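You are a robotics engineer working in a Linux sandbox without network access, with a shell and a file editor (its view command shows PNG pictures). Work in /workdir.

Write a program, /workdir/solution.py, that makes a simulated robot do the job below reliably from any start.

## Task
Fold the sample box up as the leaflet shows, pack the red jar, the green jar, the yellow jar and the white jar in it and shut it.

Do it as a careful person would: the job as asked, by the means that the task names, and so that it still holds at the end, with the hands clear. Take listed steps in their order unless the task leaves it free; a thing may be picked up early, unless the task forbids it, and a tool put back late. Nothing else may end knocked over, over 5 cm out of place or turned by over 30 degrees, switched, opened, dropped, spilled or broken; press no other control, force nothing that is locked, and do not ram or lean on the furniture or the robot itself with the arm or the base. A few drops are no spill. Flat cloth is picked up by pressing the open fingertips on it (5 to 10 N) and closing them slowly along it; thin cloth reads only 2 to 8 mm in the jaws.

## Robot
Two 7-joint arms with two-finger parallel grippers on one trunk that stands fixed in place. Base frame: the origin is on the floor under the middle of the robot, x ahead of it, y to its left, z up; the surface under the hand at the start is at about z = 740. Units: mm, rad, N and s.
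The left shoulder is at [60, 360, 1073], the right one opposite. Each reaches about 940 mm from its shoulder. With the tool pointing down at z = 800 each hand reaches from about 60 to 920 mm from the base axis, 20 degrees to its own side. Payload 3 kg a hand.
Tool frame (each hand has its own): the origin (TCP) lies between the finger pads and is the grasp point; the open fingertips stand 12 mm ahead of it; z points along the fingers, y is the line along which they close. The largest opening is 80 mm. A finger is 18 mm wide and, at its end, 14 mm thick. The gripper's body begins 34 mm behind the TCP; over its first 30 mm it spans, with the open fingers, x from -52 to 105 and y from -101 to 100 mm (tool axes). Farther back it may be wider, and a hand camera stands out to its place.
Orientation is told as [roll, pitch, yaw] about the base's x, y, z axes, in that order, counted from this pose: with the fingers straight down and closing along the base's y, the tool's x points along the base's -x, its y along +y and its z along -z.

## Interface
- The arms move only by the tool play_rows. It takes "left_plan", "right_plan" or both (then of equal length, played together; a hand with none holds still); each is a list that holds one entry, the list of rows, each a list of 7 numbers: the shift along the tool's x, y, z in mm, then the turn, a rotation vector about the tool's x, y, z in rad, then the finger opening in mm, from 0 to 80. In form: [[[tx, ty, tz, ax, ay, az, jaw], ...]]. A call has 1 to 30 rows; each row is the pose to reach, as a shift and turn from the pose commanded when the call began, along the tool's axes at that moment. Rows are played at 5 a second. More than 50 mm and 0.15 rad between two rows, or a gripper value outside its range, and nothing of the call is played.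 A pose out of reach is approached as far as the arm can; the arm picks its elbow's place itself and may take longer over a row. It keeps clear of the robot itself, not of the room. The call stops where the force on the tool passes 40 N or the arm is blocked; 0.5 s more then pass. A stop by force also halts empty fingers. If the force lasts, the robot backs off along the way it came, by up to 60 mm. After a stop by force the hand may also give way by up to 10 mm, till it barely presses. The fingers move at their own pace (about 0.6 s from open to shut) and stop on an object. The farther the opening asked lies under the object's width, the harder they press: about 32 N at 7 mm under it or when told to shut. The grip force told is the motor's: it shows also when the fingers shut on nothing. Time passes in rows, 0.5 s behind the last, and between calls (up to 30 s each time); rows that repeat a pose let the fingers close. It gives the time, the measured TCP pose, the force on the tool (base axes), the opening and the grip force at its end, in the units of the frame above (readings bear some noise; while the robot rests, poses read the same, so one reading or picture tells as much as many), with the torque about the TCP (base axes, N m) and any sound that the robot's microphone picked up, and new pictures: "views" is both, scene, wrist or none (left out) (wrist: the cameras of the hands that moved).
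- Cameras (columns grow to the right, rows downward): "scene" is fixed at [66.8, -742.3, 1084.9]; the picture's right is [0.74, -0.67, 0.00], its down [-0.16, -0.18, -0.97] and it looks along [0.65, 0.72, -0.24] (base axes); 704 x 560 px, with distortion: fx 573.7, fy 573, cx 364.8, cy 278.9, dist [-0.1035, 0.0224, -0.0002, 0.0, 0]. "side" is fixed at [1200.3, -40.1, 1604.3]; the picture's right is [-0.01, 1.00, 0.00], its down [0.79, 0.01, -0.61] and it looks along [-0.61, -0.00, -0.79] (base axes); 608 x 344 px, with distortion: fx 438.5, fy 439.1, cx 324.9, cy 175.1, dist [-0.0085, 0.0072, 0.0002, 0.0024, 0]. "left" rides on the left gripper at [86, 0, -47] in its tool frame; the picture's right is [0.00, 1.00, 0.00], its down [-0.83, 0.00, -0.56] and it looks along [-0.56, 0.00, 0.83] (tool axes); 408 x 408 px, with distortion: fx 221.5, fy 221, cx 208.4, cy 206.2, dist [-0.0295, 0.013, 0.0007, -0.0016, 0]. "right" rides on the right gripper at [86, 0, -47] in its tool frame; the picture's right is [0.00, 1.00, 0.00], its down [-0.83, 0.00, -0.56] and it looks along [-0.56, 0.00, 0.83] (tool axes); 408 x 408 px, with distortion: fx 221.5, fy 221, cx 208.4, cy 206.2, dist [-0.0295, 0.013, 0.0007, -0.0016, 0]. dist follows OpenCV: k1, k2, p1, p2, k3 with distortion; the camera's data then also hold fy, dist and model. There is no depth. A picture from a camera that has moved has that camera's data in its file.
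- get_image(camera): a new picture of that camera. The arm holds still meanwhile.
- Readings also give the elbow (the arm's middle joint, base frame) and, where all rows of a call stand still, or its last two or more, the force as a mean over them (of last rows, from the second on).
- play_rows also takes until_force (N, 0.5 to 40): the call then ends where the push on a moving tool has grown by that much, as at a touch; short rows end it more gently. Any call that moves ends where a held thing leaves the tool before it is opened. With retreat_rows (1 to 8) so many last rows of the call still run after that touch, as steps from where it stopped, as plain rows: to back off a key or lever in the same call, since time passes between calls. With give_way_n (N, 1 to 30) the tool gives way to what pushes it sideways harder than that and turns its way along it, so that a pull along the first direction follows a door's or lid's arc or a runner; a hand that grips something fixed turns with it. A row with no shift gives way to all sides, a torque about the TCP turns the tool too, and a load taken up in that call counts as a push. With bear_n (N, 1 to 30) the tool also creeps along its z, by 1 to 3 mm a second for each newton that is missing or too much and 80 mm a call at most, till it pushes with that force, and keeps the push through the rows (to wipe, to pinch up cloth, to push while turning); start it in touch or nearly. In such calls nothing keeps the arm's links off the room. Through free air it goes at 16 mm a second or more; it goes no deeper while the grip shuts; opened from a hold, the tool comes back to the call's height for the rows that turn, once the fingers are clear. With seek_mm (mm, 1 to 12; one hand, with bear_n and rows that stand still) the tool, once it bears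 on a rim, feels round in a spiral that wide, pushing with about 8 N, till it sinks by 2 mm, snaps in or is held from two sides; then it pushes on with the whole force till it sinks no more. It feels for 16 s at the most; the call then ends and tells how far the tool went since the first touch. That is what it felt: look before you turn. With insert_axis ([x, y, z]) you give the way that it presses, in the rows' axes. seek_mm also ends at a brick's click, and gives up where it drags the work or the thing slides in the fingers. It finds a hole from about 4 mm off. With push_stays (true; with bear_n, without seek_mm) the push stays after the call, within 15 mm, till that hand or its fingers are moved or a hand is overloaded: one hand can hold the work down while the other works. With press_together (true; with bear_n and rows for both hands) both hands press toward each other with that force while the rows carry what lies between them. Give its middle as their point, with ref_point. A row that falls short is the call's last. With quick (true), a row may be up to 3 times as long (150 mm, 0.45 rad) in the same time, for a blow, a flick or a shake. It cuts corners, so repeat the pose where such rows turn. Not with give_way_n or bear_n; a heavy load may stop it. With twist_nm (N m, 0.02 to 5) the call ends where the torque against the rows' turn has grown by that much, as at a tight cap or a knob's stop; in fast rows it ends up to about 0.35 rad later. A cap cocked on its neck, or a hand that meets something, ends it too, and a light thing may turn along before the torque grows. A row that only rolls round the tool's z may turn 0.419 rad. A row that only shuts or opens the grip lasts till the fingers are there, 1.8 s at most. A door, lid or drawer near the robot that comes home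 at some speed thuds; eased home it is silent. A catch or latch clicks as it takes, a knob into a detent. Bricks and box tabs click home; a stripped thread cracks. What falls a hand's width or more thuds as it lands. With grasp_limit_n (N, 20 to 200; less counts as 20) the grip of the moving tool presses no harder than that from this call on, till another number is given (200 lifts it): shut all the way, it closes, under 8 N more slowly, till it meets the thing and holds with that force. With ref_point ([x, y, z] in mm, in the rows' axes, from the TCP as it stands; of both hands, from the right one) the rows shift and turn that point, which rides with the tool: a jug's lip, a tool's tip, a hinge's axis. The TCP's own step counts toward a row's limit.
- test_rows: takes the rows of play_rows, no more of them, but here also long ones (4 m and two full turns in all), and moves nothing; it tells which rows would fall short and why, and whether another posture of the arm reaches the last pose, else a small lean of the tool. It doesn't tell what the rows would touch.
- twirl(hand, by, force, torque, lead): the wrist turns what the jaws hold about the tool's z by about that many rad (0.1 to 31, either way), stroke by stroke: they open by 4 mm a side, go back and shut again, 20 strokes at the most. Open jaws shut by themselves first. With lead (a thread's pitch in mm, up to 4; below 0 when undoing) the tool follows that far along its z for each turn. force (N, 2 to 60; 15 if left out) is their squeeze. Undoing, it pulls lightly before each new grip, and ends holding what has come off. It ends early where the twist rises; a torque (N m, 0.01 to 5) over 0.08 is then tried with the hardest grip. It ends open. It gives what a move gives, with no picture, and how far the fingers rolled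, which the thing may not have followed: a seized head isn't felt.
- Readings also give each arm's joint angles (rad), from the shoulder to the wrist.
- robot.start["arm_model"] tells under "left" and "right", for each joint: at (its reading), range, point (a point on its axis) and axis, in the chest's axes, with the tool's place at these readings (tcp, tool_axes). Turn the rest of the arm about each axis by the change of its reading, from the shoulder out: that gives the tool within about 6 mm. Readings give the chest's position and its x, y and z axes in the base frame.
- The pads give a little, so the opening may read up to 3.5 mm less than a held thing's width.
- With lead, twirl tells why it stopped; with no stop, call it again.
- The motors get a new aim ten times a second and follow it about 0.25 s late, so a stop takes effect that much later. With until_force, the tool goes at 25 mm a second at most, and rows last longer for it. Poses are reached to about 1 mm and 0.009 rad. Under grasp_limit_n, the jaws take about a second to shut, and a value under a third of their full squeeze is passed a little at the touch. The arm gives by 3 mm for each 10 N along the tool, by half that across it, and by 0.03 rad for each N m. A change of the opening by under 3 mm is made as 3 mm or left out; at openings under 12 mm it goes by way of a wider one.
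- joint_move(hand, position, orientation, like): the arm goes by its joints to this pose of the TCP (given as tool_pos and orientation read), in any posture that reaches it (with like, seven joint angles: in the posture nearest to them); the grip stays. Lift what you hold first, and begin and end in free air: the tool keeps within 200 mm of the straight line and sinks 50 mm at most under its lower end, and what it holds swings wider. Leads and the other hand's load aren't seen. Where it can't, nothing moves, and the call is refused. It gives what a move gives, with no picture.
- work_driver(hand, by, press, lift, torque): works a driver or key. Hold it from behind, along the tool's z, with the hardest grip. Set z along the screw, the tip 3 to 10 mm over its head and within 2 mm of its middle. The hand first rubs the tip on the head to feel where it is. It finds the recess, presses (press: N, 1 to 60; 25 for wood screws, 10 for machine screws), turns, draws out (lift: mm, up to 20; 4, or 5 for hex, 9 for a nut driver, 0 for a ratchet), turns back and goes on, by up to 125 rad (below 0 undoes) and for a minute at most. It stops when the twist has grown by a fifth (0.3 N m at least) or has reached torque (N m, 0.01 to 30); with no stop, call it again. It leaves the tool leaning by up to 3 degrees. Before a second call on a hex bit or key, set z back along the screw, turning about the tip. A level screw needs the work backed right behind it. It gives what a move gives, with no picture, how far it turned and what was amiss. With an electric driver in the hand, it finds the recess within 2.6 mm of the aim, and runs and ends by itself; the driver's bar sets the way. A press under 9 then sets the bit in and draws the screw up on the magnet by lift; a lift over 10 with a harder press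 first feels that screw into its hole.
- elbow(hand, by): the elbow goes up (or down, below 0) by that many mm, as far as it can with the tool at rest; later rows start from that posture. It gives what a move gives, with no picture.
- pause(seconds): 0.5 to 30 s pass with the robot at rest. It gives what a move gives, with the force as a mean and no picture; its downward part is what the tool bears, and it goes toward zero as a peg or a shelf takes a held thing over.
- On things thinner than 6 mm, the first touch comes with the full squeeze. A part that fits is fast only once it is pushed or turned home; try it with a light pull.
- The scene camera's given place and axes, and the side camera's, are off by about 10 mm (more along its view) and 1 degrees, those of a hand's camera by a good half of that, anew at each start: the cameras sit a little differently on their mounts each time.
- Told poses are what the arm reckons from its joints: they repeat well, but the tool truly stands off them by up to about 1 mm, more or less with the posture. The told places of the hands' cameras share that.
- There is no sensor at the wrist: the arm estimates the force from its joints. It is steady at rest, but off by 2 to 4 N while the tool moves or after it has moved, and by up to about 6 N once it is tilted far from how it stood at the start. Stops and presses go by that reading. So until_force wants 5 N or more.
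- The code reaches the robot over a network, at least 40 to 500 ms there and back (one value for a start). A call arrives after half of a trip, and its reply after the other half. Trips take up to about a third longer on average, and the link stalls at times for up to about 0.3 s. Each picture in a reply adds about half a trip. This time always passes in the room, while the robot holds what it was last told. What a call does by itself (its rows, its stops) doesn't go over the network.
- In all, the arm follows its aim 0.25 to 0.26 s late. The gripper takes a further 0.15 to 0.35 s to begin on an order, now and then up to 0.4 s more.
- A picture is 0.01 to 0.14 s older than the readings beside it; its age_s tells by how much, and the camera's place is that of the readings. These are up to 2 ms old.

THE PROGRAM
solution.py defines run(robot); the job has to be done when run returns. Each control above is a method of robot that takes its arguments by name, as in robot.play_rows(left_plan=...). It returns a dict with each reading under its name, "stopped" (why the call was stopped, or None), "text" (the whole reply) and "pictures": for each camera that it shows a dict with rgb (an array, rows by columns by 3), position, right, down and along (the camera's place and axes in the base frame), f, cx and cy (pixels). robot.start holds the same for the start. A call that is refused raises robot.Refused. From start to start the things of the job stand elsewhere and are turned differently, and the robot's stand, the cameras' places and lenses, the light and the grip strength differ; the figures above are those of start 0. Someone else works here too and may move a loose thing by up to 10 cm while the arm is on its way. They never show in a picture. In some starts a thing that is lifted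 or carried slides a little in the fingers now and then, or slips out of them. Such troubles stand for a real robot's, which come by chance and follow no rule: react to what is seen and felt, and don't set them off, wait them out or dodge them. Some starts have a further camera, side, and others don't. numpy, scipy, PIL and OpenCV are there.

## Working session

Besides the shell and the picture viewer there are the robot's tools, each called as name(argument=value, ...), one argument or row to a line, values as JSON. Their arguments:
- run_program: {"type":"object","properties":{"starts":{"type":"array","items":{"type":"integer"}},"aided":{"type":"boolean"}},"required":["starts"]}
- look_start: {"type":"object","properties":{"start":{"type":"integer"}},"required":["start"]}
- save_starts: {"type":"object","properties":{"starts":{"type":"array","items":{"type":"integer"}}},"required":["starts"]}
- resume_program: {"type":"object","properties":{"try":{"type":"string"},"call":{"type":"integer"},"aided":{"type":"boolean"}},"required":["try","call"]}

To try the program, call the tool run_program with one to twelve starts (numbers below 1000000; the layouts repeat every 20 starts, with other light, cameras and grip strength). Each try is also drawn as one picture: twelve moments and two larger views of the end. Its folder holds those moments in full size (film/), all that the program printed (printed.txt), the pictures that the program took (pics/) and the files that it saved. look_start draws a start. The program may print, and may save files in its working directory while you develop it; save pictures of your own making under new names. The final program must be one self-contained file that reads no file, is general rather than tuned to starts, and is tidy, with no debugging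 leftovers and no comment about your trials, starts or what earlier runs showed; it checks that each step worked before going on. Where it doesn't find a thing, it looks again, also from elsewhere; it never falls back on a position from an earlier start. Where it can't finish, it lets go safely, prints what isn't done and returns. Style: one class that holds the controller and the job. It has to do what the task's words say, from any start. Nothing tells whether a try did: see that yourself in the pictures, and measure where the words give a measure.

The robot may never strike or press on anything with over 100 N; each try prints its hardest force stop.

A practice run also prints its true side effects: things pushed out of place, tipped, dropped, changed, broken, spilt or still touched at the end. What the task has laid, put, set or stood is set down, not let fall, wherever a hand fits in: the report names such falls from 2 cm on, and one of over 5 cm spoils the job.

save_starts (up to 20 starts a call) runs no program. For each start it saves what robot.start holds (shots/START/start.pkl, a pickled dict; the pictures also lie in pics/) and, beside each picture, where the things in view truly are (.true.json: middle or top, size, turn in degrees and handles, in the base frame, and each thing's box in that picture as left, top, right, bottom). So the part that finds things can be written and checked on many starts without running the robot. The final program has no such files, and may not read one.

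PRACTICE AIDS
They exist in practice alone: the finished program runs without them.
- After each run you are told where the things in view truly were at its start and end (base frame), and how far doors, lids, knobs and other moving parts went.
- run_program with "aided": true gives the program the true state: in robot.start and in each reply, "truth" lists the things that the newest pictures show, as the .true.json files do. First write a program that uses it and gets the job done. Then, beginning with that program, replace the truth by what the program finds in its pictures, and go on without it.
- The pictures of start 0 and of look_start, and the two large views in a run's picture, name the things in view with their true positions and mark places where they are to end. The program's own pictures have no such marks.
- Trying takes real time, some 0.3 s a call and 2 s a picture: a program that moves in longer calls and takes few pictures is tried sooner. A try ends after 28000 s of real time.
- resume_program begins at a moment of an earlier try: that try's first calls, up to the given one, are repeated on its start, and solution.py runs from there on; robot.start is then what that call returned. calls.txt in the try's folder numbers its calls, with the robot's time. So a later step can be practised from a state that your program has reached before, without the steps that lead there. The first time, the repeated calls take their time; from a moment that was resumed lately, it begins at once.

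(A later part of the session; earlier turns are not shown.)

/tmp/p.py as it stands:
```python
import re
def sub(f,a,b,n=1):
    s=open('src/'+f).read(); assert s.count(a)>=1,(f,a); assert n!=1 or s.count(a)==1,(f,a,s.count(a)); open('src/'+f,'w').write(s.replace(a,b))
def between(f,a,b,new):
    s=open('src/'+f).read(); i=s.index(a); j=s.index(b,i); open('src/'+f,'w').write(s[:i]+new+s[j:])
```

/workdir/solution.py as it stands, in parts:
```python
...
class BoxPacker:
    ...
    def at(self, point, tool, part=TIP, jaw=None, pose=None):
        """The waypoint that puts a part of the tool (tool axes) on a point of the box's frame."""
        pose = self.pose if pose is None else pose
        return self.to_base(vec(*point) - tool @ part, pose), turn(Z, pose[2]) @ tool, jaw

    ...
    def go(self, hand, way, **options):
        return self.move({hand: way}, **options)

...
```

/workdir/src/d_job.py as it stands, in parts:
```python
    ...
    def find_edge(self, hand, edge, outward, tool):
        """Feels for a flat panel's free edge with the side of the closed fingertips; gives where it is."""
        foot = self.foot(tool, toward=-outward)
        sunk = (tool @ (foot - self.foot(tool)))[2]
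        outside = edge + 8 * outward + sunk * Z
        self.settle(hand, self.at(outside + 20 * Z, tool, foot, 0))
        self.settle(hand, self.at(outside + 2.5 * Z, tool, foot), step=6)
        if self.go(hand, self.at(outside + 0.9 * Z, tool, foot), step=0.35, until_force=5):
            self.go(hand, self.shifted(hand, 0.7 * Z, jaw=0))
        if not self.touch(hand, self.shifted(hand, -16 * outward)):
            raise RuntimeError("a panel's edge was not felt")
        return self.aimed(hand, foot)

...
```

```bash
cd /workdir && sed -n 420,700p src/d_job.py; cat dev/mk; cat dev/S
```

```text
            return
        way = X[:2] if axis[2] else axis[:2]
        sign = 1 if way @ turn(Z, 150)[:2, 0] > 0 else -1
        level = turn(Z, np.degrees(np.arctan2(*sign * way[::-1]))) @ NEAR
        first, last = (24, -46) if sign > 0 else (46, -24)      # the camera keeps the hand from leaning far to its side

        def pose(slant, height, jaw=None):
            tool = lean(*slant * way) @ level
            return vec(*place, TABLE + height) - 3 * tool[:, 2], tool, jaw
        self.go('left', [pose(0, 130, 60), pose(first, 110), pose(first, 50)], step=30)
        if self.touch('left', pose(first, JAR_RADIUS), force=8) or not 34 < self.grip('left', 0) < 42:
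            raise RuntimeError(f'the fallen {name} jar is not between the fingers')
        self.go('left', [pose(first, 30), pose(last, 30)], step=10)
        self.touch('left', pose(last, JAR_RADIUS), force=7)
        self.grip('left', 47)
        self.wait(1)
        self.go('left', pose(last, 110), step=20)

    def all_packed(self, names):
        return all(map(self.is_packed, names))

    def pack(self):
        """Sets the first jar that is not yet packed into a free place in the box."""
        name = next(itertools.filterfalse(self.is_packed, JARS))
        others = [self.to_box(vec(*self.jars[other], TABLE))[:2] for other in JARS if other != name and self.is_packed(other)]

        def room(slot):
            fingers = [slot + (s * 30, 0) for s in (-1, 1)]
            return min([min(np.linalg.norm(slot - other) - 44, *(np.linalg.norm(f - other) - 28 for f in fingers)) for other in others] + [0])
        slots = [vec(x, y) for y in (26, -22) for x in (-32, 32)] + [vec(x, y) for y in range(-34, 39, 6) for x in range(-40, 41, 5)]
        slot = max(slots, key=room)
        tool = self.pick_up(name)
        if tool[2, 2] > -0.997:         # held aslant, far out: bring it nearer and take it anew
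            spot = max(self.free_spots(self.jars[name]), key=lambda s: min(self.gap(s, name), 80, self.to_box(vec(*s, TABLE))[1] / -2,
                                                                            780 - np.linalg.norm(s - SHOULDER['left'])))
            self.set_down(spot, tool, lift=45)
            self.pick_up(name)
        self.set_down(self.to_base(vec(*slot, 0))[:2], turn(Z, self.pose[2]) @ FRONT, floor=CARD, lift=72)

    def check_packed(self):
        """Looks into the box from above and keeps as packed only the jars that are seen standing there."""
        self.look()
        self.go('left', self.at((0, 10, 190), FRONT, jaw=80), rest=1)
        view, = self.photos(['left'])
        for name in filter(self.is_packed, JARS):
            self.sight(name, view)

    # ------------------------------------------------------------------ shutting the lid

    def crease_back_wall(self):
        """Lifts the lid by its flap till the back wall has taken a set and stays off the table."""
        flap = self.angles['flap']

        def pose(a, bow=0, back=0, jaw=None):
            tool = turn(X, a + bow + flap - 90) @ NEAR
            point = vec(0, 76.5, 1.5) + sum(length * swing(Y, b)[0] for length, b in ((53, a), (143, a + bow), (22, a + bow + flap)))
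            return self.at(point - back * tool[:, 2], tool, jaw=jaw)
        self.go('right', pose(0, back=90, jaw=40))
        self.go('right', pose(0), step=20)
        if not 1 < self.grip('right', 0) < 7:
            raise RuntimeError('the flap is not between the fingers')
        self.go('right', [pose(a, min(11, 0.4 * a)) for a in range(4, 65, 4)], step=20)
        self.wait(5)
        if self.reading['right_gripper_width'] < 1:
            raise RuntimeError('the flap slipped from the fingers')
        self.go('right', [pose(56, 11), pose(48, 11), pose(50), pose(42), pose(34)], step=20)
        self.grip('right', 50)
        self.go('right', pose(34, back=50))
        self.go('right', self.shifted('right', 80 * Y, jaw=0))

    def behind_lid(self, back, lid, distance, slant, jaw):
        """The right hand's leading fingertip on the lid's outer face, at these angles and so far from the lid's crease."""
        along, normal = swing(Y, back + lid)
        tool = lean(0, slant) @ NEAR
        point = vec(0, 76.5, 1.5) + 53 * swing(Y, back)[0] + distance * along
        return self.at(point + normal * (1.5 + 7 * abs(tool[:, 1] @ normal)), tool, vec(0, jaw / 2 + 7, 12), jaw)

    def cupping(self, gap, back=90):
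        """The wide open right hand: one finger behind the back wall, the other on the lid, open by `gap` degrees."""
        a, recline = np.radians(gap), turn(X, back - 90)
        slant = gap + np.degrees(np.arcsin((1.5 - 1.8 * np.sin(a) + 10.5 * np.cos(a)) / 80))
        return self.at(vec(0, 76.5, 1.5) + recline @ vec(0, 1.8, 42.5), recline @ lean(0, slant) @ NEAR, vec(0, -40, 12), 80)

    def raise_lid(self):
        """Pushes the lid up from behind till the back wall stands, then on over the box."""
        first = min(self.angles['back'], 70) - 5
        self.go('right', [self.behind_lid(a, 0, distance, 48, 0) for a, distance in ((first + 8, 197), (first, 162), (first, 127))])
        self.go('right', [self.behind_lid(a, 0, np.interp(a, (40, 90), (127, 119)), np.interp(a, (50, 90), (48, 55)), np.interp(a, (50, 90), (0, 80)))
                          for a in np.linspace(first + 4, 90, 13)], step=15)
        self.go('right', [self.behind_lid(90, a, np.interp(a, (0, 35), (119, 86)), np.interp(a, (0, 35), (55, 61)), 80)
                          for a in range(0, 31, 6)], step=15)
        self.go('right', [self.cupping(gap) for gap in (55, 50, 45, 40, 36, 32)], step=5)

    def return_lid(self):
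        """Brings a lid that has been creased and has sprung open over the box again."""
        start = vec(self.angles['back'], self.angles['lid'])
        back = min(start[0] + (130 - start.sum()) / 1.75, 90)       # both creases give under one finger
        end, start = vec(back, 130 - back), start - 8
        self.go('right', [self.behind_lid(*start, distance, 50, 80) for distance in (170, 100)], step=25)
        self.go('right', [self.behind_lid(*start + f * (end - start), 100 - 12 * f, 50, 80) for f in np.linspace(0, 1, 10)], step=10)
        self.go('right', [self.cupping(90 - end[1] + f * (end[1] - 58), back + f * (90 - back)) for f in np.linspace(0, 1, 6)], step=5)

    def tuck_flap(self, tool):
        """Bends the flap in with the left hand and lowers it behind the front wall; tells whether the lid then came down."""
        def pushing(gap, droop):
            along, normal = swing(Y, 180 + droop)
            edge = vec(0, 76.5, 54.5) + 143 * swing(Y, 180 - gap)[0]
            return self.at(edge + 26 * along + (1.5 + 9 * abs(tool[:, 0] @ normal)) * normal, tool, jaw=70)
        self.go('right', [self.cupping(gap) for gap in (28, 24)], step=5)
        position, orientation, _ = pushing(24, 36)
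        self.go('left', [(position - 25 * turn(Z, self.pose[2])[:, 1], orientation, None), pushing(24, 36)], step=10)
        self.go('left', [pushing(24, droop) for droop in (42, 48, 54, 60, 66, 72, 78, 82, 86)], step=5)
        gaps = (22, 20, 18, 16.5, 15.5)
        self.move({'left': [pushing(gap, np.interp(gap, (15.5, 24), (88, 86))) for gap in gaps],
                   'right': [self.cupping(gap) for gap in gaps]}, step=3)
        self.go('left', [self.shifted('left', (0, -12, 2)), self.shifted('left', (0, -60, 30))], step=6)
        return not self.go('right', [self.cupping(gap) for gap in (12, 8, 5, 3)], step=2, until_force=22)

    def shut(self):
        flat = self.angles['back'] < 15
        if flat:
            self.make_room()
        tool = lean(0, -70) @ BACK      # nearly level, so that the lid can come down over the hand
        self.rise(270)
        self.take_posture('left', self.at((0, -150, 270), tool), wrist=(1.6, 1.1, 0.7))
        self.hold('left', (0, -70, WALL), tool, 70, 13)
        if flat:
            self.angles['back'] = 27
            self.crease_back_wall()
        else:
            self.go('right', self.at((0, 330, 230), lean(0, 30) @ NEAR, jaw=0))
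        if self.angles['lid'] < 15:
            self.raise_lid()
        else:
            self.return_lid()
        self.angles.update(back=90, lid=90, flap=88)
        self.aim['left'] = self.measured('left')
        self.settle('left', [self.shifted('left', (0, -5, 12)), self.shifted('left', (0, -45, 20))], step=10)
        if not any(self.tuck_flap(tool) for _ in range(3)):
            raise RuntimeError('the lid catches on something')
        self.go('right', [self.cupping(gap) for gap in (1.5, 0.3)], step=2, until_force=20)
        self.wait(5)
        self.go('right', [self.shifted('right', (0, 3, 3)), self.shifted('right', (0, 10, 60))], step=4)

    def is_shut(self):
        return self.angles['back'] > 78 and self.angles['back'] + self.angles['lid'] > 172.5

    # ------------------------------------------------------------------ the job

    def steps(self):
        """Each step: what it is for, what does it, what measures the outcome, and whether it is done."""
        def measuring(*groups, **options):
            return partial(self.look, *groups, **options)

        def above(angle, *creases):
            return lambda: all(self.angles[crease] > angle for crease in creases)
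        yield 'find the blank', self.survey, lambda: None, lambda: bool(self.views)
        for side, sign in (('near', 1), ('far', -1)):
            yield f'lift the {side} side', partial(self.start_side, side, sign), measuring([side + ' side']), above(23, side + ' side')
        for side, sign in (('far', -1), ('near', 1)):
            yield f'stand the {side} side up', partial(self.stand_side, side, sign), measuring([side + ' side']), above(70, side + ' side')
        for end, sign in (('back', 1), ('front', -1)):
            ears = (f'near {end} ear', f'far {end} ear')
            yield (f'fold the {end} ears in', partial(self.fold_ears, end, sign),
                   measuring(['near side'], ['far side'], ears[:1], ears[1:]), above(70, *ears))
        yield 'roll the front wall over the ears', self.roll_front, self.look_at_wall, self.rolled
        yield 'lock the tabs', self.lock_tabs, self.look_at_wall, lambda: self.clicks >= 2
        for side, sign in (('far', -1), ('near', 1)):
            yield f'fold the {side} wing', partial(self.fold_wing, side, sign), measuring([side + ' wing']), above(87, side + ' wing')
        yield 'fold the flap', self.fold_flap, measuring(['flap']), above(60, 'flap')
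        for count, name in enumerate(JARS, 1):
            yield f'pack the {name} jar', self.pack, self.check_packed, partial(self.all_packed, JARS[:count])
        yield 'shut the lid', self.shut, measuring(['back', 'lid'], height=250), self.is_shut

    def succeeds(self, what, action):
        try:
            action()
        except (RuntimeError, self.robot.Refused) as trouble:
            print(f'{what}: {trouble}')
            self.let_go()
            return False
        return True

    def achieve(self, what, act, measure, done):
        """Works at one step till its outcome is seen; gives up after five tries or if nothing can be seen."""
        for _ in range(5):
            if done():
                return True
            self.succeeds(what, act)
            if not (self.succeeds(what, measure) or self.succeeds(what, measure)):
                return False
        return done()

    def run(self):
        steps = list(self.steps())
        for number, step in enumerate(steps):
            if not self.achieve(*step):
                print('Not done:', '; '.join(what for what, *_ in steps[number:]))
                return
        print('The box is folded, packed and shut.')


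def run(robot):
    BoxPacker(robot).run()
#!/bin/bash
# mk [final] | mk FIRST LAST [state.pkl]
cd /workdir; cat src/a_head.py src/b_arm.py src/c_eye.py src/d_job.py > solution.py
[ "$1" = final ] && exit
cat src/z_dev.py >> solution.py
[ -n "$1" ] && echo "FIRST,LAST=$1,$2" >> solution.py
[ -n "$3" ] && python3 -c "
import base64,zlib,sys; print('STATE=%r'%base64.b64encode(zlib.compress(open('$3','rb').read())))" >> solution.py
python3 -c "import ast;ast.parse(open('solution.py').read())"
#!/usr/bin/env python3
import sys,glob,os,re
runs=sorted(os.listdir('/workdir/runs')); n=sys.argv[1] if len(sys.argv)>1 else runs[-1].split('_')[0]
for d in [r for r in runs if r.startswith(n+'_')]:
    if len(sys.argv)>2 and not any(d.endswith('start'+a) for a in sys.argv[2:]): continue
    out=[]; qs=[]; errs=[]
    for l in open(f'/workdir/runs/{d}/log.txt'):
        m=re.match(r'\[(\d+) (\d+)s\] (.*)',l.rstrip())
        if not m: continue
        c,t,x=m.groups(); x=x.strip()
        if x.startswith('=='):
            if re.search(r'\d$',x): out.append(f'\n  [{c}] AGAIN {x[3:]}:')
            continue
        if x.startswith(('look','survey')):
            q=float(re.search(r'q([\d.]+)',x).group(1)); qs.append(q); e=re.search(r'err\(([-\d.]+),([-\d.]+)\)y([-\d.]+)(.*)',x)
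            if e:
                errs.append([float(v) for v in e.groups()[:3]]); rest=e.group(4).strip()
            else: rest=x.split(')',1)[1].strip()
            if x.startswith('survey'): out.append(x.split(' err')[0][7:])
            rest=' '.join(w for w in rest.split() if not re.fullmatch(r'\w+=-?\d+/-?\d+',w) or abs(eval(w.split('=')[1].replace('/','-')))>3 or w[:3] in('bac','lid'))
            if rest: out.append(rest+';')
        elif x.startswith('mount'): out.append('edge'+x.split('edge')[1].split('depth')[0][:4])
        elif x.startswith('jars'): 
            if len(qs)==1 or re.search(r'[(,]-?(\d\d|[6-9])',x): out.append(x)
        elif x.startswith('there'):
            w=x.split(); e=max(map(abs,eval(w[5]))) if len(w)>5 else 0
            if w[3]!='True' or float(w[4])<0.78 or e>2.5: out.append('{'+x[6:]+'}')
        elif x.startswith('slide'): out.append('>'+x[6:])
        elif x.startswith('set'): out.append(x.split()[1])
        elif x.startswith('heard'): out.append('*'+x[6:]+'*')
        elif 'held thing' in x and ('close_wall' in x or 'seat_tabs' in x): pass
        elif x=='end': out.append(f'END {c} {t}s')
        else: out.append(f'\n  [{c}] {x[:110]}\n   ')
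    import numpy as np
    E=np.array(errs or [[0,0,0]])
    print(f'## {d} qmin {min(qs or [0])} err {np.median(E,0).round(1)} max {np.abs(E).max(0)}\n   ',' '.join(out))
    p=open(f'/workdir/runs/{d}/printed.txt').read()
    if 'Traceback' in p: print(p[p.index('Traceback'):][-700:])
```

```bash
cd /workdir && cat src/c_eye.py; cat src/z_dev.py
```

```text
    # ------------------------------------------------------------------ pictures

    def photos(self, hands=HANDS):
        return [self.develop(hand, self.note(self.robot.get_image(camera=hand))['pictures'][hand]) for hand in hands]

    def develop(self, hand, picture):
        """Prepares a hand camera's picture: how much warmer than the blue table each pixel is."""
        rgb = cv2.GaussianBlur(picture['rgb'].astype(np.float32), (0, 0), 0.7)
        light = rgb.sum(axis=2) + 15
        warmth = (rgb[..., 0] - rgb[..., 2]) / light
        level = self.table_warmth.get(hand, np.percentile(warmth, 15))
        alike = warmth[np.abs(warmth - level) < 0.03]
        if alike.size > 10000:
            level = np.median(alike)
        self.table_warmth.setdefault(hand, level)
        tint = warmth - level
        greenish = (rgb[..., 1] - (rgb[..., 0] + rgb[..., 2]) / 2) / light
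        lit = light > 110
        table, card = lit & (tint < 0.04) & (greenish < 0.04), lit & (tint > 0.13) & (np.abs(greenish) < 0.045)
        bright = light / (np.median(light[table | card]) if (table | card).any() else np.inf)
        amber = (tint > 0.25) & (greenish > 0.02) & (greenish < 0.35 * tint - 0.052)      # the jars' glass
        return {'hand': hand, 'origin': vec(*picture['position']),
                'axes': np.column_stack([picture[k] for k in ('right', 'down', 'along')]),
                'focal': vec(picture['f'], picture.get('fy', picture['f'])),
                'centre': vec(picture['cx'], picture['cy']), 'dist': picture.get('dist', [0] * 5),
                'tint': tint, 'light': light, 'table': table, 'card': card, 'amber': amber,
                'red': (greenish < -0.045) & (tint > 0.13),
                'green': (greenish > 0.04) & (tint < 0.12),
                'yellow': (greenish > 0.033) & (tint > 0.2) & (bright > 0.75) & ~amber,
                'white': (np.abs(greenish) < 0.025) & (np.abs(tint - 0.085) < 0.04) & (bright > 1.08)}

    def project(self, view, points, mount=None):
        """Pixels of points in the base frame, and whether they lie ahead of the camera."""
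        mount = self.mount[view['hand']] if mount is None else mount
        q = ((points - view['origin']) @ view['axes'] - mount[:3]) @ Rotation.from_rotvec(np.radians(mount[3:])).as_matrix()
        depth = np.maximum(q[..., 2], 20)
        x, y = q[..., 0] / depth, q[..., 1] / depth
        k1, k2, p1, p2, k3 = view['dist']
        r = np.minimum(x * x + y * y, 2.2)
        g = 1 + k1 * r + k2 * r ** 2 + k3 * r ** 3
        bent = np.stack([x * g + 2 * p1 * x * y + p2 * (r + 2 * x * x), y * g + p1 * (r + 2 * y * y) + 2 * p2 * x * y], -1)
        return bent * view['focal'] + view['centre'], q[..., 2] > 20

    @staticmethod
    def sample(image, pixels):
        pixels = pixels.astype(np.float32)
        return cv2.remap(image.astype(np.float32), pixels[..., 0], pixels[..., 1], cv2.INTER_LINEAR)

    def from_above(self, view, image, height, cells=None):
        """An image of the view, laid out on the table's map as if all it shows lay at this height."""
        cells = self.cells if cells is None else cells
        pixels, ahead = self.project(view, np.dstack([cells, np.full(cells.shape[:2], TABLE + height)]))
        return self.sample(image, pixels) * ahead

    # ------------------------------------------------------------------ the box's shape

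    @staticmethod
    def rims():
        """Points along each panel's outline, on both of its faces."""
        rims = {}
        for name, (_, _, _, outline) in PANELS.items():
            corners = np.array(outline, float)
            points, ways = [], []
            for a, b in zip(corners, np.roll(corners, -1, axis=0)):
                length = np.linalg.norm(b - a)
                for f in np.linspace(0, 1, int(length / 6) + 2)[:-1]:
                    points.append(a + f * (b - a))
                    ways.append((b - a) / length * (f > 0))
            flat = np.array([points, np.add(points, ways)])
            rims[name] = np.stack([np.dstack([flat, np.full(flat.shape[:2], z)]) for z in (1.2, CARD)])
        return rims

    def shape(self, pose, angles):
        """The rim points in the base frame: panel -> array [face, point or its neighbour, number, xyz]."""
        frames = {'base': (turn(Z, pose[2]), vec(pose[0], pose[1], TABLE))}
        for name, (parent, crease, outward, _) in PANELS.items():
            if parent:
                rotation, shift = frames[parent]
                angle = angles['inner' if name == 'top' else name]      # the wall's narrow top takes half of the roll
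                fold, pivot = turn(np.cross(outward, Z), angle), vec(*crease, CARD / 2)
                frames[name] = (rotation @ fold, shift + rotation @ (pivot - fold @ pivot))
        return {name: self.rim[name] @ rotation.T + shift for name, (rotation, shift) in frames.items()}

    @staticmethod
    def paint(size, polygons):
        mask = np.zeros(size, np.uint8)
        for points in polygons:
            if len(points) > 2:
                cv2.fillConvexPoly(mask, cv2.convexHull(np.round(points * 16).astype(np.int32)), 1, shift=4)
        return mask

    def silhouette(self, view, shape, scale=1):
        seen = (self.project(view, points[:, 0].reshape(-1, 3)) for points in shape.values())
        return self.paint(tuple(scale * n for n in view['tint'].shape), [scale * pixels[ahead] for pixels, ahead in seen])

    def mismatch(self, views, pose, angles):
        """Pixels of bare table under the box's silhouette, less the pixels of card under it."""
        shape = self.shape(pose, angles)
        masks = [self.silhouette(view, shape) > 0 for view in views]
        return sum(int(v['table'][m].sum()) - int(v['card'][m].sum()) for v, m in zip(views, masks))

    def edges(self, view, shape, reach):
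        """Pairs the silhouette's points with the card's edge against the table, up to `reach` pixels away.

        Gives (face, number) of each paired rim point, its outward direction in the picture, how far along
        that direction the edge lies, and the number of points that could have been paired.
        """
        mask = self.silhouette(view, shape, 2)
        pixels, ahead = self.project(view, np.concatenate(list(shape.values()), axis=2))
        way = pixels[1, 1] - pixels[1, 0]
        length = np.linalg.norm(way, axis=1)
        number = np.tile(np.flatnonzero((length > 0.1) & ahead.all(axis=(0, 1))), 2)
        normal = way[number, ::-1] * (1, -1) / length[number, None] * np.repeat([1, -1], len(number) // 2)[:, None]
        face = ((pixels[1, 0, number] - pixels[0, 0, number]) * normal).sum(axis=1) > 0
        start = pixels[face.astype(int), 0, number]

        def across(image, offsets, scale=1):
            return self.sample(image, scale * (start[:, None] + normal[:, None] * np.asarray(offsets)[:, None]))
        cover = across(mask, [-3, -1, 1, 2.5, 4], 2)
        outer = (cover[:, :2].min(axis=1) > 0.5) & (cover[:, 2:].max(axis=1) < 0.5)
        offsets = np.arange(-reach - 2.5, reach + 3, 0.5)
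        warm, card, table = (across(image, offsets) for image in (view['tint'] * view['light'], view['card'], view['table']))
        open_to_view = outer & ((card + table)[:, [0, -1]].min(axis=1) > 0.5)
        excess = warm[:, 5:-5] - (warm[:, 1:-9] + warm[:, 9:-1]) / 2
        crossing = (excess[:, :-1] > 0) & (excess[:, 1:] <= 0) & (card[:, 1:-10] > 0.5) & (table[:, 10:-1] > 0.5)
        place = offsets[5:-6] + 0.5 * excess[:, :-1] / np.maximum(excess[:, :-1] - excess[:, 1:], 1e-6)
        place = np.where(crossing, place, np.inf)
        place = place[np.arange(len(place)), np.abs(place).argmin(axis=1)]
        good = outer & np.isfinite(place)
        found = ((start * normal).sum(axis=1) + place)[good]
        return (face[good].astype(int), number[good]), normal[good], found, int((open_to_view | good).sum())

    def fit(self, views, creases=(), calibrate=False, reaches=(6, 3, 3), within=1.5):
        """Fits the box's pose, the creases' angles and, if asked, the cameras' mounts to the card's edges.

        Gives the share of the visible silhouette that then lies on an edge.
        """
        def unpack(p):
            mounts = dict(zip(HANDS, p[-12:].reshape(2, 6))) if calibrate else self.mount
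            return p[:3], {**self.angles, **dict(zip(creases, p[3:]))}, mounts

        def misses(p, pairs):
            pose, angles, mounts = unpack(p)
            points = np.concatenate(list(self.shape(pose, angles).values()), axis=2)[:, 0]
            return np.concatenate([(self.project(view, points[which], mounts[view['hand']])[0] * normal).sum(axis=1) - found
                                   for view, (which, normal, found, _) in zip(views, pairs)])
        p = np.concatenate([self.pose, [self.angles[c] for c in creases]] + [self.mount[h] for h in HANDS if calibrate])
        prior, spread = p.copy(), np.array([30, 30, 10] + [4] * len(creases) + [8, 8, 8, 1, 1, 1] * 2 * calibrate)
        leeway = np.array([np.inf] * 3 + [7] * len(creases) + [np.inf] * 12 * calibrate)
        for reach in reaches:
            shape = self.shape(self.pose, self.angles)
            pairs = [self.edges(view, shape, reach) for view in views]
            p = least_squares(lambda q: np.concatenate([misses(q, pairs), 0.3 * (q - prior) / spread]), p,
                              bounds=(prior - leeway, prior + leeway), loss='cauchy', f_scale=reach / 5, x_scale=spread, max_nfev=15).x
            self.pose, self.angles, self.mount = unpack(p)
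        return (np.abs(misses(p, pairs)) < within).sum() / max(sum(pair[3] for pair in pairs), 60)

    def search(self, views):
        """Finds the box anywhere on the table by sliding and turning its shadow, as a camera casts it, over the map."""
        maps = [(self.from_above(v, v['card'], CARD) - self.from_above(v, v['table'], CARD)).astype(np.float32) for v in views]
        best = (-np.inf, None)
        for yaw in range(0, 360, 3):
            shape, score = self.shape(vec(*self.pose[:2], yaw), self.angles), 0
            for view, image in zip(views, maps):
                eye, shadows = view['origin'], []
                for points in shape.values():
                    rays = points[:, 0].reshape(-1, 3) - eye
                    spots = eye + rays * (TABLE - eye[2]) / np.minimum(rays[:, 2:], -50)
                    shadows.append((spots[:, 1::-1] - self.pose[1::-1]) / self.CELL + 100)
                shadow = self.paint((201, 201), shadows)
                kernel = 2.0 * shadow - cv2.dilate(shadow, np.ones((7, 7), np.uint8))
                score = score + cv2.filter2D(image, -1, kernel.astype(np.float32), borderType=cv2.BORDER_CONSTANT)
            cell = np.unravel_index(score.argmax(), score.shape)
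            best = max(best, (score[cell], (*self.cells[cell], yaw)))
        self.pose = vec(*best[1])

    def read_creases(self, views, creases, expected):
        """Takes the angles of these creases that explain the views best; in doubt, those expected."""
        expected = tuple(expected[crease] for crease in creases)
        trials = itertools.product(np.arange(0, 111, 5 * len(creases)), repeat=len(creases))
        best = min(itertools.chain([expected], trials), key=lambda trial: (
            self.mismatch(views, self.pose, {**self.angles, **dict(zip(creases, trial))})
            + 4 * np.abs(np.subtract(trial, expected)).sum()))
        self.angles = {**self.angles, **dict(zip(creases, best))}

    def check_unmoved(self, *hands):
        shape = self.shape(self.pose, self.angles)
        for view in self.photos(hands):
            under = cv2.erode(self.silhouette(view, shape), np.ones((11, 11), np.uint8)) > 0
            if view['table'][under].sum() > 0.03 * under.sum() + 300:
                raise RuntimeError('the box has been moved')

    # ------------------------------------------------------------------ the table and the jars

    @staticmethod
    def stand_out(image, grain):
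        """For each cell of a map: by how much a disc of a jar's size there exceeds the ring around it."""
        radius = np.linalg.norm(np.mgrid[-24:25:grain, -24:25:grain], axis=0)
        disc, ring = radius < JAR_RADIUS - 0.5, (radius > JAR_RADIUS + 0.5) & (radius < 24.5)
        return cv2.filter2D(image.astype(np.float32), -1, disc / disc.sum() - ring / ring.sum())

    def patches(self, view, mask):
        """Places where the mask shows something of a jar's size, with table or card around it."""
        close = np.linalg.norm(self.cells - view['origin'][:2], axis=2) < 1.5 * (view['origin'][2] - TABLE)
        rough = self.stand_out(self.from_above(view, mask, JAR_HEIGHT), self.CELL) * close
        ground = self.from_above(view, view['table'] | view['card'], JAR_HEIGHT)
        for _ in range(6):
            if rough.max() < 0.25:
                return
            middle = self.cells[np.unravel_index(rough.argmax(), rough.shape)]
            distance = np.linalg.norm(self.cells - middle, axis=2)
            rough[distance < 16] = 0
            if ground[(distance > 26) & (distance < 45)].mean() > 0.35:
                yield middle

    def find_jar(self, name, view):
        """How well the most lid-like patch of the jar's colour stands out, and its place."""
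        radius = np.linalg.norm(AROUND, axis=2)
        best = (0, None)
        for middle in self.patches(view, view[name]):
            shade = self.from_above(view, view[name] * view['light'], JAR_HEIGHT, middle + AROUND)
            alike = np.exp(-((shade / max(np.percentile(shade[radius < 17], 65), 1) - 1) / 0.22) ** 2)
            fine = self.stand_out(alike, 1) * (radius < 20)
            if fine.max() > best[0]:
                best = (fine.max(), middle + AROUND[fine >= fine.max() - 0.01].mean(axis=0))
        return best

    def jar_outline(self, eye, place, axis):
        """Where around a place the eye sees a jar's cap and label, and where its amber foot, if it lies along `axis`."""
        side = X if axis[2] else np.cross(Z, axis)
        ring = JAR_RADIUS * np.array([turn(axis, a) @ side for a in range(0, 360, 20)])
        centre = vec(*place, TABLE + (JAR_HEIGHT / 2 if axis[2] else JAR_RADIUS))
        parts = []
        for start, end in ((-7, 15), (-15, -7)):
            rays = np.vstack([centre + ring + along * axis for along in (start, end)]) - eye
            spots = (eye + rays * (TABLE + JAR_HEIGHT - eye[2]) / rays[:, 2:])[:, :2] - place - AROUND[0, 0]
            parts.append(self.paint(AROUND.shape[:2], [spots[:, ::-1]]) > 0)
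        top, foot = parts
        return (top, foot & ~top) if (eye - centre) @ axis > -7 else (top & ~foot, foot)

    def read_jar(self, name, view):
        """Finds a jar however it lies: how well it fits, its place, and the way from its foot to its cap."""
        def total(image, zone):
            return cv2.filter2D(image, -1, zone.astype(np.float32), borderType=cv2.BORDER_CONSTANT)
        best = (0, None, None)
        for middle in self.patches(view, view[name] | view['amber']):
            if any(np.linalg.norm(middle - place) < 30 for other, place in self.jars.items() if other != name):
                continue
            colour, amber = (self.from_above(view, view[key], JAR_HEIGHT, middle + AROUND).astype(np.float32) for key in (name, 'amber'))
            for axis in [Z, -Z] + [turn(Z, a) @ X for a in range(0, 360, 6)]:
                top, foot = self.jar_outline(view['origin'], middle, axis)
                whole = top | foot
                border = (cv2.dilate(whole.astype(np.uint8), np.ones((9, 9), np.uint8)) > 0) & ~whole
                match = (total(colour, top) + total(amber, foot)) / whole.sum() - total(colour + amber, border) / border.sum()
                if match.max() > best[0]:
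                    best = (match.max(), middle + AROUND[match >= match.max() - 0.005].mean(axis=0), axis)
        return best

    def map_table(self, views):
        """Notes where these views show bare table and where they show jars."""
        for view in views:
            close = np.linalg.norm(self.cells - view['origin'][:2], axis=2) < 2 * (view['origin'][2] - TABLE)
            self.bare |= close & (self.from_above(view, view['table'], 0) > 0.6)
        for name in JARS:
            match, place = max((self.find_jar(name, view) for view in views), key=lambda found: found[0])
            if match > (0.7 if name == 'white' else 0.55):      # the floor and the leaflet are white, too
                self.jars[name] = place
                self.covered |= np.linalg.norm(self.cells - place, axis=2) < 45

    def sight(self, name, view):
        """Takes from a view where a jar is and whether it has fallen over; tells whether the view shows it."""
        self.map_table([view])
        (match, place), axis = self.find_jar(name, view), Z
        if match < 0.78:
            match, place, axis = self.read_jar(name, view)
        self.jars.pop(name, None)
        if match > 0.5:
            self.jars[name], self.axis[name] = place, axis
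        return name in self.jars

    def free_table(self):
        """The table's front edge, and for each y of the map how far out the table is free."""
        shape = self.shape(self.pose, dict.fromkeys(PANELS, 0.0))
        outlines = [(points[0, 0, :, 1::-1] - self.cells[0, 0, ::-1]) / self.CELL for points in shape.values()]
        self.covered |= self.paint(self.bare.shape, outlines) > 0
        bare = cv2.morphologyEx(self.bare.astype(np.uint8), cv2.MORPH_OPEN, np.ones((3, 3), np.uint8))
        _, patches, sizes, _ = cv2.connectedComponentsWithStats(bare)
        top = np.isin(patches, 1 + np.flatnonzero(sizes[1:, cv2.CC_STAT_HEIGHT] * self.CELL > 200))
        xs, ys = self.cells[:, 0, 0], self.cells[0, :, 1]
        edge = np.percentile(xs[top.argmax(axis=0)][(np.abs(ys) < 450) & top.any(axis=0)], 35)
        blocked = (cv2.morphologyEx(bare | self.covered, cv2.MORPH_CLOSE, np.ones((9, 9), np.uint8)) == 0) & (xs[:, None] > edge + 220)
        blocked[-1] = True
        return edge, xs[blocked.argmax(axis=0)]

    # ------------------------------------------------------------------ looking

    def look_down(self, places, height=420):
        """Pictures straight down from over these places (hand -> x, y)."""
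        tool = turn(Y, 34) @ NEUTRAL
        self.rise(200)
        self.move({hand: (vec(*place, TABLE + height) - tool @ CAMERA, tool, 80) for hand, place in places.items()}, rest=1)
        return self.photos(places)

    def perch(self, height, swivel=0):
        """Takes the hands over the box's two ends, from where their cameras face each other, and takes pictures."""
        self.rise(height)
        for hand, y, tool in (('left', -150, FRONT), ('right', 245, BACK)):
            if self.aim[hand][1][2, 2] > -0.6 or abs(self.reading[hand + '_joint angles'][2]) > 1.3:
                self.rise(280)
                with contextlib.suppress(self.robot.Refused):
                    self.take_posture(hand, self.at((0, y, 280), tool))
        square = np.clip(180 - self.pose[2], -45, 45) if swivel else 0
        ways = {'left': self.at((0.7 * swivel, -130, height), turn(Z, square + swivel) @ FRONT, jaw=80),
                'right': self.at((0.7 * swivel, 245, height), turn(Z, square - swivel) @ BACK, jaw=80)}
        self.move(ways, rest=1)
        for hand in HANDS:
            if abs(self.reading[hand + '_joint angles'][2]) > 0.45:
                self.note(self.robot.elbow(hand=hand, by=250))
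        return self.photos()

    def find_box(self):
        """Looks for the box from high above, from one place after another till its outline fits."""
        last_seen = self.pose
        for x, y in ((540, -200), (470, -330), (620, -100)):
            views = self.look_down({'left': (x + 20, y + 460), 'right': (x, y)})
            for _ in range(2):
                self.search(views)
            if self.fit(views, reaches=(12, 7, 4), within=5) > 0.5:
                return views
            self.pose = last_seen
        raise RuntimeError('the box is not to be seen')

    def survey(self):
        """Finds the flat blank, uses it to calibrate the hand cameras, and maps the table."""
        views = self.find_box()
        for swivel in (150, 80, 0):
            views += self.perch(140, swivel)
        if self.fit(views, calibrate=True, reaches=(16, 10, 6, 3, 3)) < 0.75:
            self.mount = {hand: np.zeros(6) for hand in HANDS}
            raise RuntimeError('the pictures of the blank do not agree')
        self.map_table(views)
        self.views = views[-2:]
        self.fit(self.views)

    def look(self, *groups, height=140):
        """Measures the box's pose and the angles in each group of creases anew."""
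        for lost in (False, True, True):
            if lost:
                self.map_table(self.find_box())
            self.views = self.perch(height)
            pose, expected = self.pose, dict(self.angles)
            for reaches in ((14, 6), (6, 3)):
                for group in groups:
                    self.read_creases(self.views, group, expected)
                self.fit(self.views, reaches=reaches)
            if self.fit(self.views, [crease for group in groups for crease in group]) > 0.6:
                self.map_table(self.views)
                return
            self.pose, self.angles = pose, expected
        raise RuntimeError('the box does not look as it should')



# ---- development only
import pickle, traceback
SHORT = {'left side':'far side','right side':'near side','left front ear':'far front ear','right front ear':'near front ear','left back ear':'far back ear','right back ear':'near back ear','front wall':'front','inner wall':'inner','back wall':'back','lid':'lid','left lid wing':'far wing','right lid wing':'near wing','lid flap':'flap'}
def ab(n): return ''.join(w[0] for w in n.split()) if ' ' in n else n[:3]
def fm(v,n=1): return '('+','.join(f'{x+0:.{n}f}' for x in v)+')'
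class Spy:
    def __init__(s, robot, dev): s.r=robot; s.dev=dev; s.start=robot.start; s.Refused=robot.Refused; s.n=0
    def __getattr__(s, k):
        def f(**kw):
            s.n+=1; r=getattr(s.r,k)(**kw); d=s.dev
            for t in r.get('truth') or []: d.T[t['name']]=t; d.Tn[t['name']]=s.n
            st=r.get('stopped')
            who='<'.join(f.name for f in traceback.extract_stack()[-2:-7:-1] if f.name not in('move','go','<lambda>','run'))
            open('trace.txt','a').write(f"{s.n} {r.get('t')} {k} {who} "+' '.join(f"{h[0].upper()}{fm(d.to_box(np.array(r[h+'_tool_pos'])))}F{fm(np.array(r[h+'_wrist_force'])@turn(Z,d.pose[2]),0)}w{r[h+'_gripper_width']:.0f}q{r[h+'_joint angles'][2]:.1f}" for h in HANDS if h+'_tool_pos' in r)+f" {(st or '')[:90]} {r.get('heard') or ''}\n")
            if st and 'changed' not in st: d.log('  stop',who,st[:100])
            tx=str(r.get('text'))
            if 'out of reach' in tx and k!='elbow': d.log('  TEXT',who,[l.replace('out of reach, approached as far as the arm can','')[:120] for l in tx.splitlines() if 'out of reach' in l])
            if r.get('heard'): d.log('  heard',r['heard'])
            return r
        return f
class Dev(BoxPacker):
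    def __init__(s, robot):
        s.T={}; s.Tn={}; s.q=None; s.jm={}; super().__init__(Spy(robot,s))
    def log(s,*a): open('log.txt','a').write(f"[{s.robot.n} {s.reading.get('t',0):.0f}s] "+' '.join(map(str,a))+'\n')
    def fit(s,*a,**k): s.q=super().fit(*a,**k); return s.q
    def find_jar(s,n,v):
        r=super().find_jar(n,v); s.jm[n]=r[0]; return r
    def sight(s,n,v):
        r=super().sight(n,v); t=s.T.get(n+' jar')
        s.log('  there',n,round(v['origin'][2]-787),r,'%.2f'%s.jm[n],fm(s.jars[n]-t['centre'][:2]) if t and n in s.jars else '',fm(s.axis[n]) if s.axis[n][2]<1 else ''); return r
    def stand_up(s,n): s.log('  STAND',n,fm(s.jars[n],0),fm(s.axis[n])); super().stand_up(n)
    def report(s,tag,creases=()):
        o=f'{tag} q{s.q:.2f} {fm(s.pose,0)}'; b=s.T.get('sample box')
        if b: o+=f" err{fm((s.pose[:2]-b['centre'][:2])@turn(Z,s.pose[2])[:2,:2])}y{(s.pose[2]-b['yaw']+180)%360-180:.1f}"+(f" tilt{b['tilt']}" if b['tilt'] else '')
        for k,v in SHORT.items():
            t=s.T.get('sample box '+k,{}).get('now')
            if v in creases or (t is not None and s.Tn['sample box '+k]>=s.robot.n-1 and abs(t-s.angles[v])>7): o+=f" {ab(v)}={s.angles[v]:.0f}"+(f"/{t:.0f}" if t is not None else '')
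        s.log(o)
        pickle.dump({k:getattr(s,k) for k in KEEP},open(f'state_{s.robot.n:03d}.pkl','wb'))
    def jarlog(s):
        s.log('  jars',*[f"{n[0]}{fm(p-s.T[n+' jar']['centre'][:2],0) if n+' jar' in s.T else fm(p,0)}" for n,p in s.jars.items()])
    def survey(s):
        try: super().survey()
        finally:
            s.report('survey'); e,d=s.free_table(); s.log('  mount',*[fm(m) for m in s.mount.values()],'edge',e,'depth',fm(d[40:230:20],0)); s.jarlog()
    def look(s,*g,**k):
        try: super().look(*g,**k)
        finally: s.report('look',[c for x in g for c in x])
    def slide(s,t): s.log('  slide',fm(t,0)); super().slide(t)
    def set_down(s,p,*a,**k): s.log('  set',s.carried,fm(p,0)); super().set_down(p,*a,**k)
    def let_go(s):
        import sys; s.log('  TROUBLE',sys.exc_info()[1]); super().let_go()
    def steps(s):
        for what,act,m,done in list(super().steps())[FIRST:LAST]:
            def a(what=what,act=act,n=itertools.count()): s.log('==',what,next(n) or ''); act()
            yield what,a,m,done
KEEP=('clicks','mount','table_warmth','bare','covered','pose','angles','jars','axis')
FIRST,LAST,STATE=0,99,None
def run(robot):
    d=Dev(robot)
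    if STATE:
        import base64,zlib
        for k,v in pickle.loads(zlib.decompress(base64.b64decode(STATE))).items(): setattr(d,k,v)
    d.run(); d.log('end')
```

```bash
cd /workdir && python3 - <<'E'
import sys; sys.path.insert(0,'/tmp')
from p import *
sub('src/d_job.py',"""        if self.go(hand, self.at(outside + 0.9 * Z, tool, foot), step=0.35, until_force=5):""",
"""        clearance = 1.0 if tool[2, 2] < -0.99 else 1.5      # a leaning fingertip sags toward the table
        if self.go(hand, self.at(outside + clearance * Z, tool, foot), step=0.35, until_force=5):""")
E
dev/mk; grep -n "clearance" solution.py; cp -r src /tmp/src_055
```

```text
Traceback (most recent call last):
  File "<stdin>", line 3, in <module>
  File "/tmp/p.py", line 3, in sub
    s=open('src/'+f).read(); assert s.count(a)>=1,(f,a); assert n!=1 or s.count(a)==1,(f,a,s.count(a)); open('src/'+f,'w').write(s.replace(a,b))
      ~~~~^^^^^^^^^^
FileNotFoundError: [Errno 2] No such file or directory: 'src/src/d_job.py'
```

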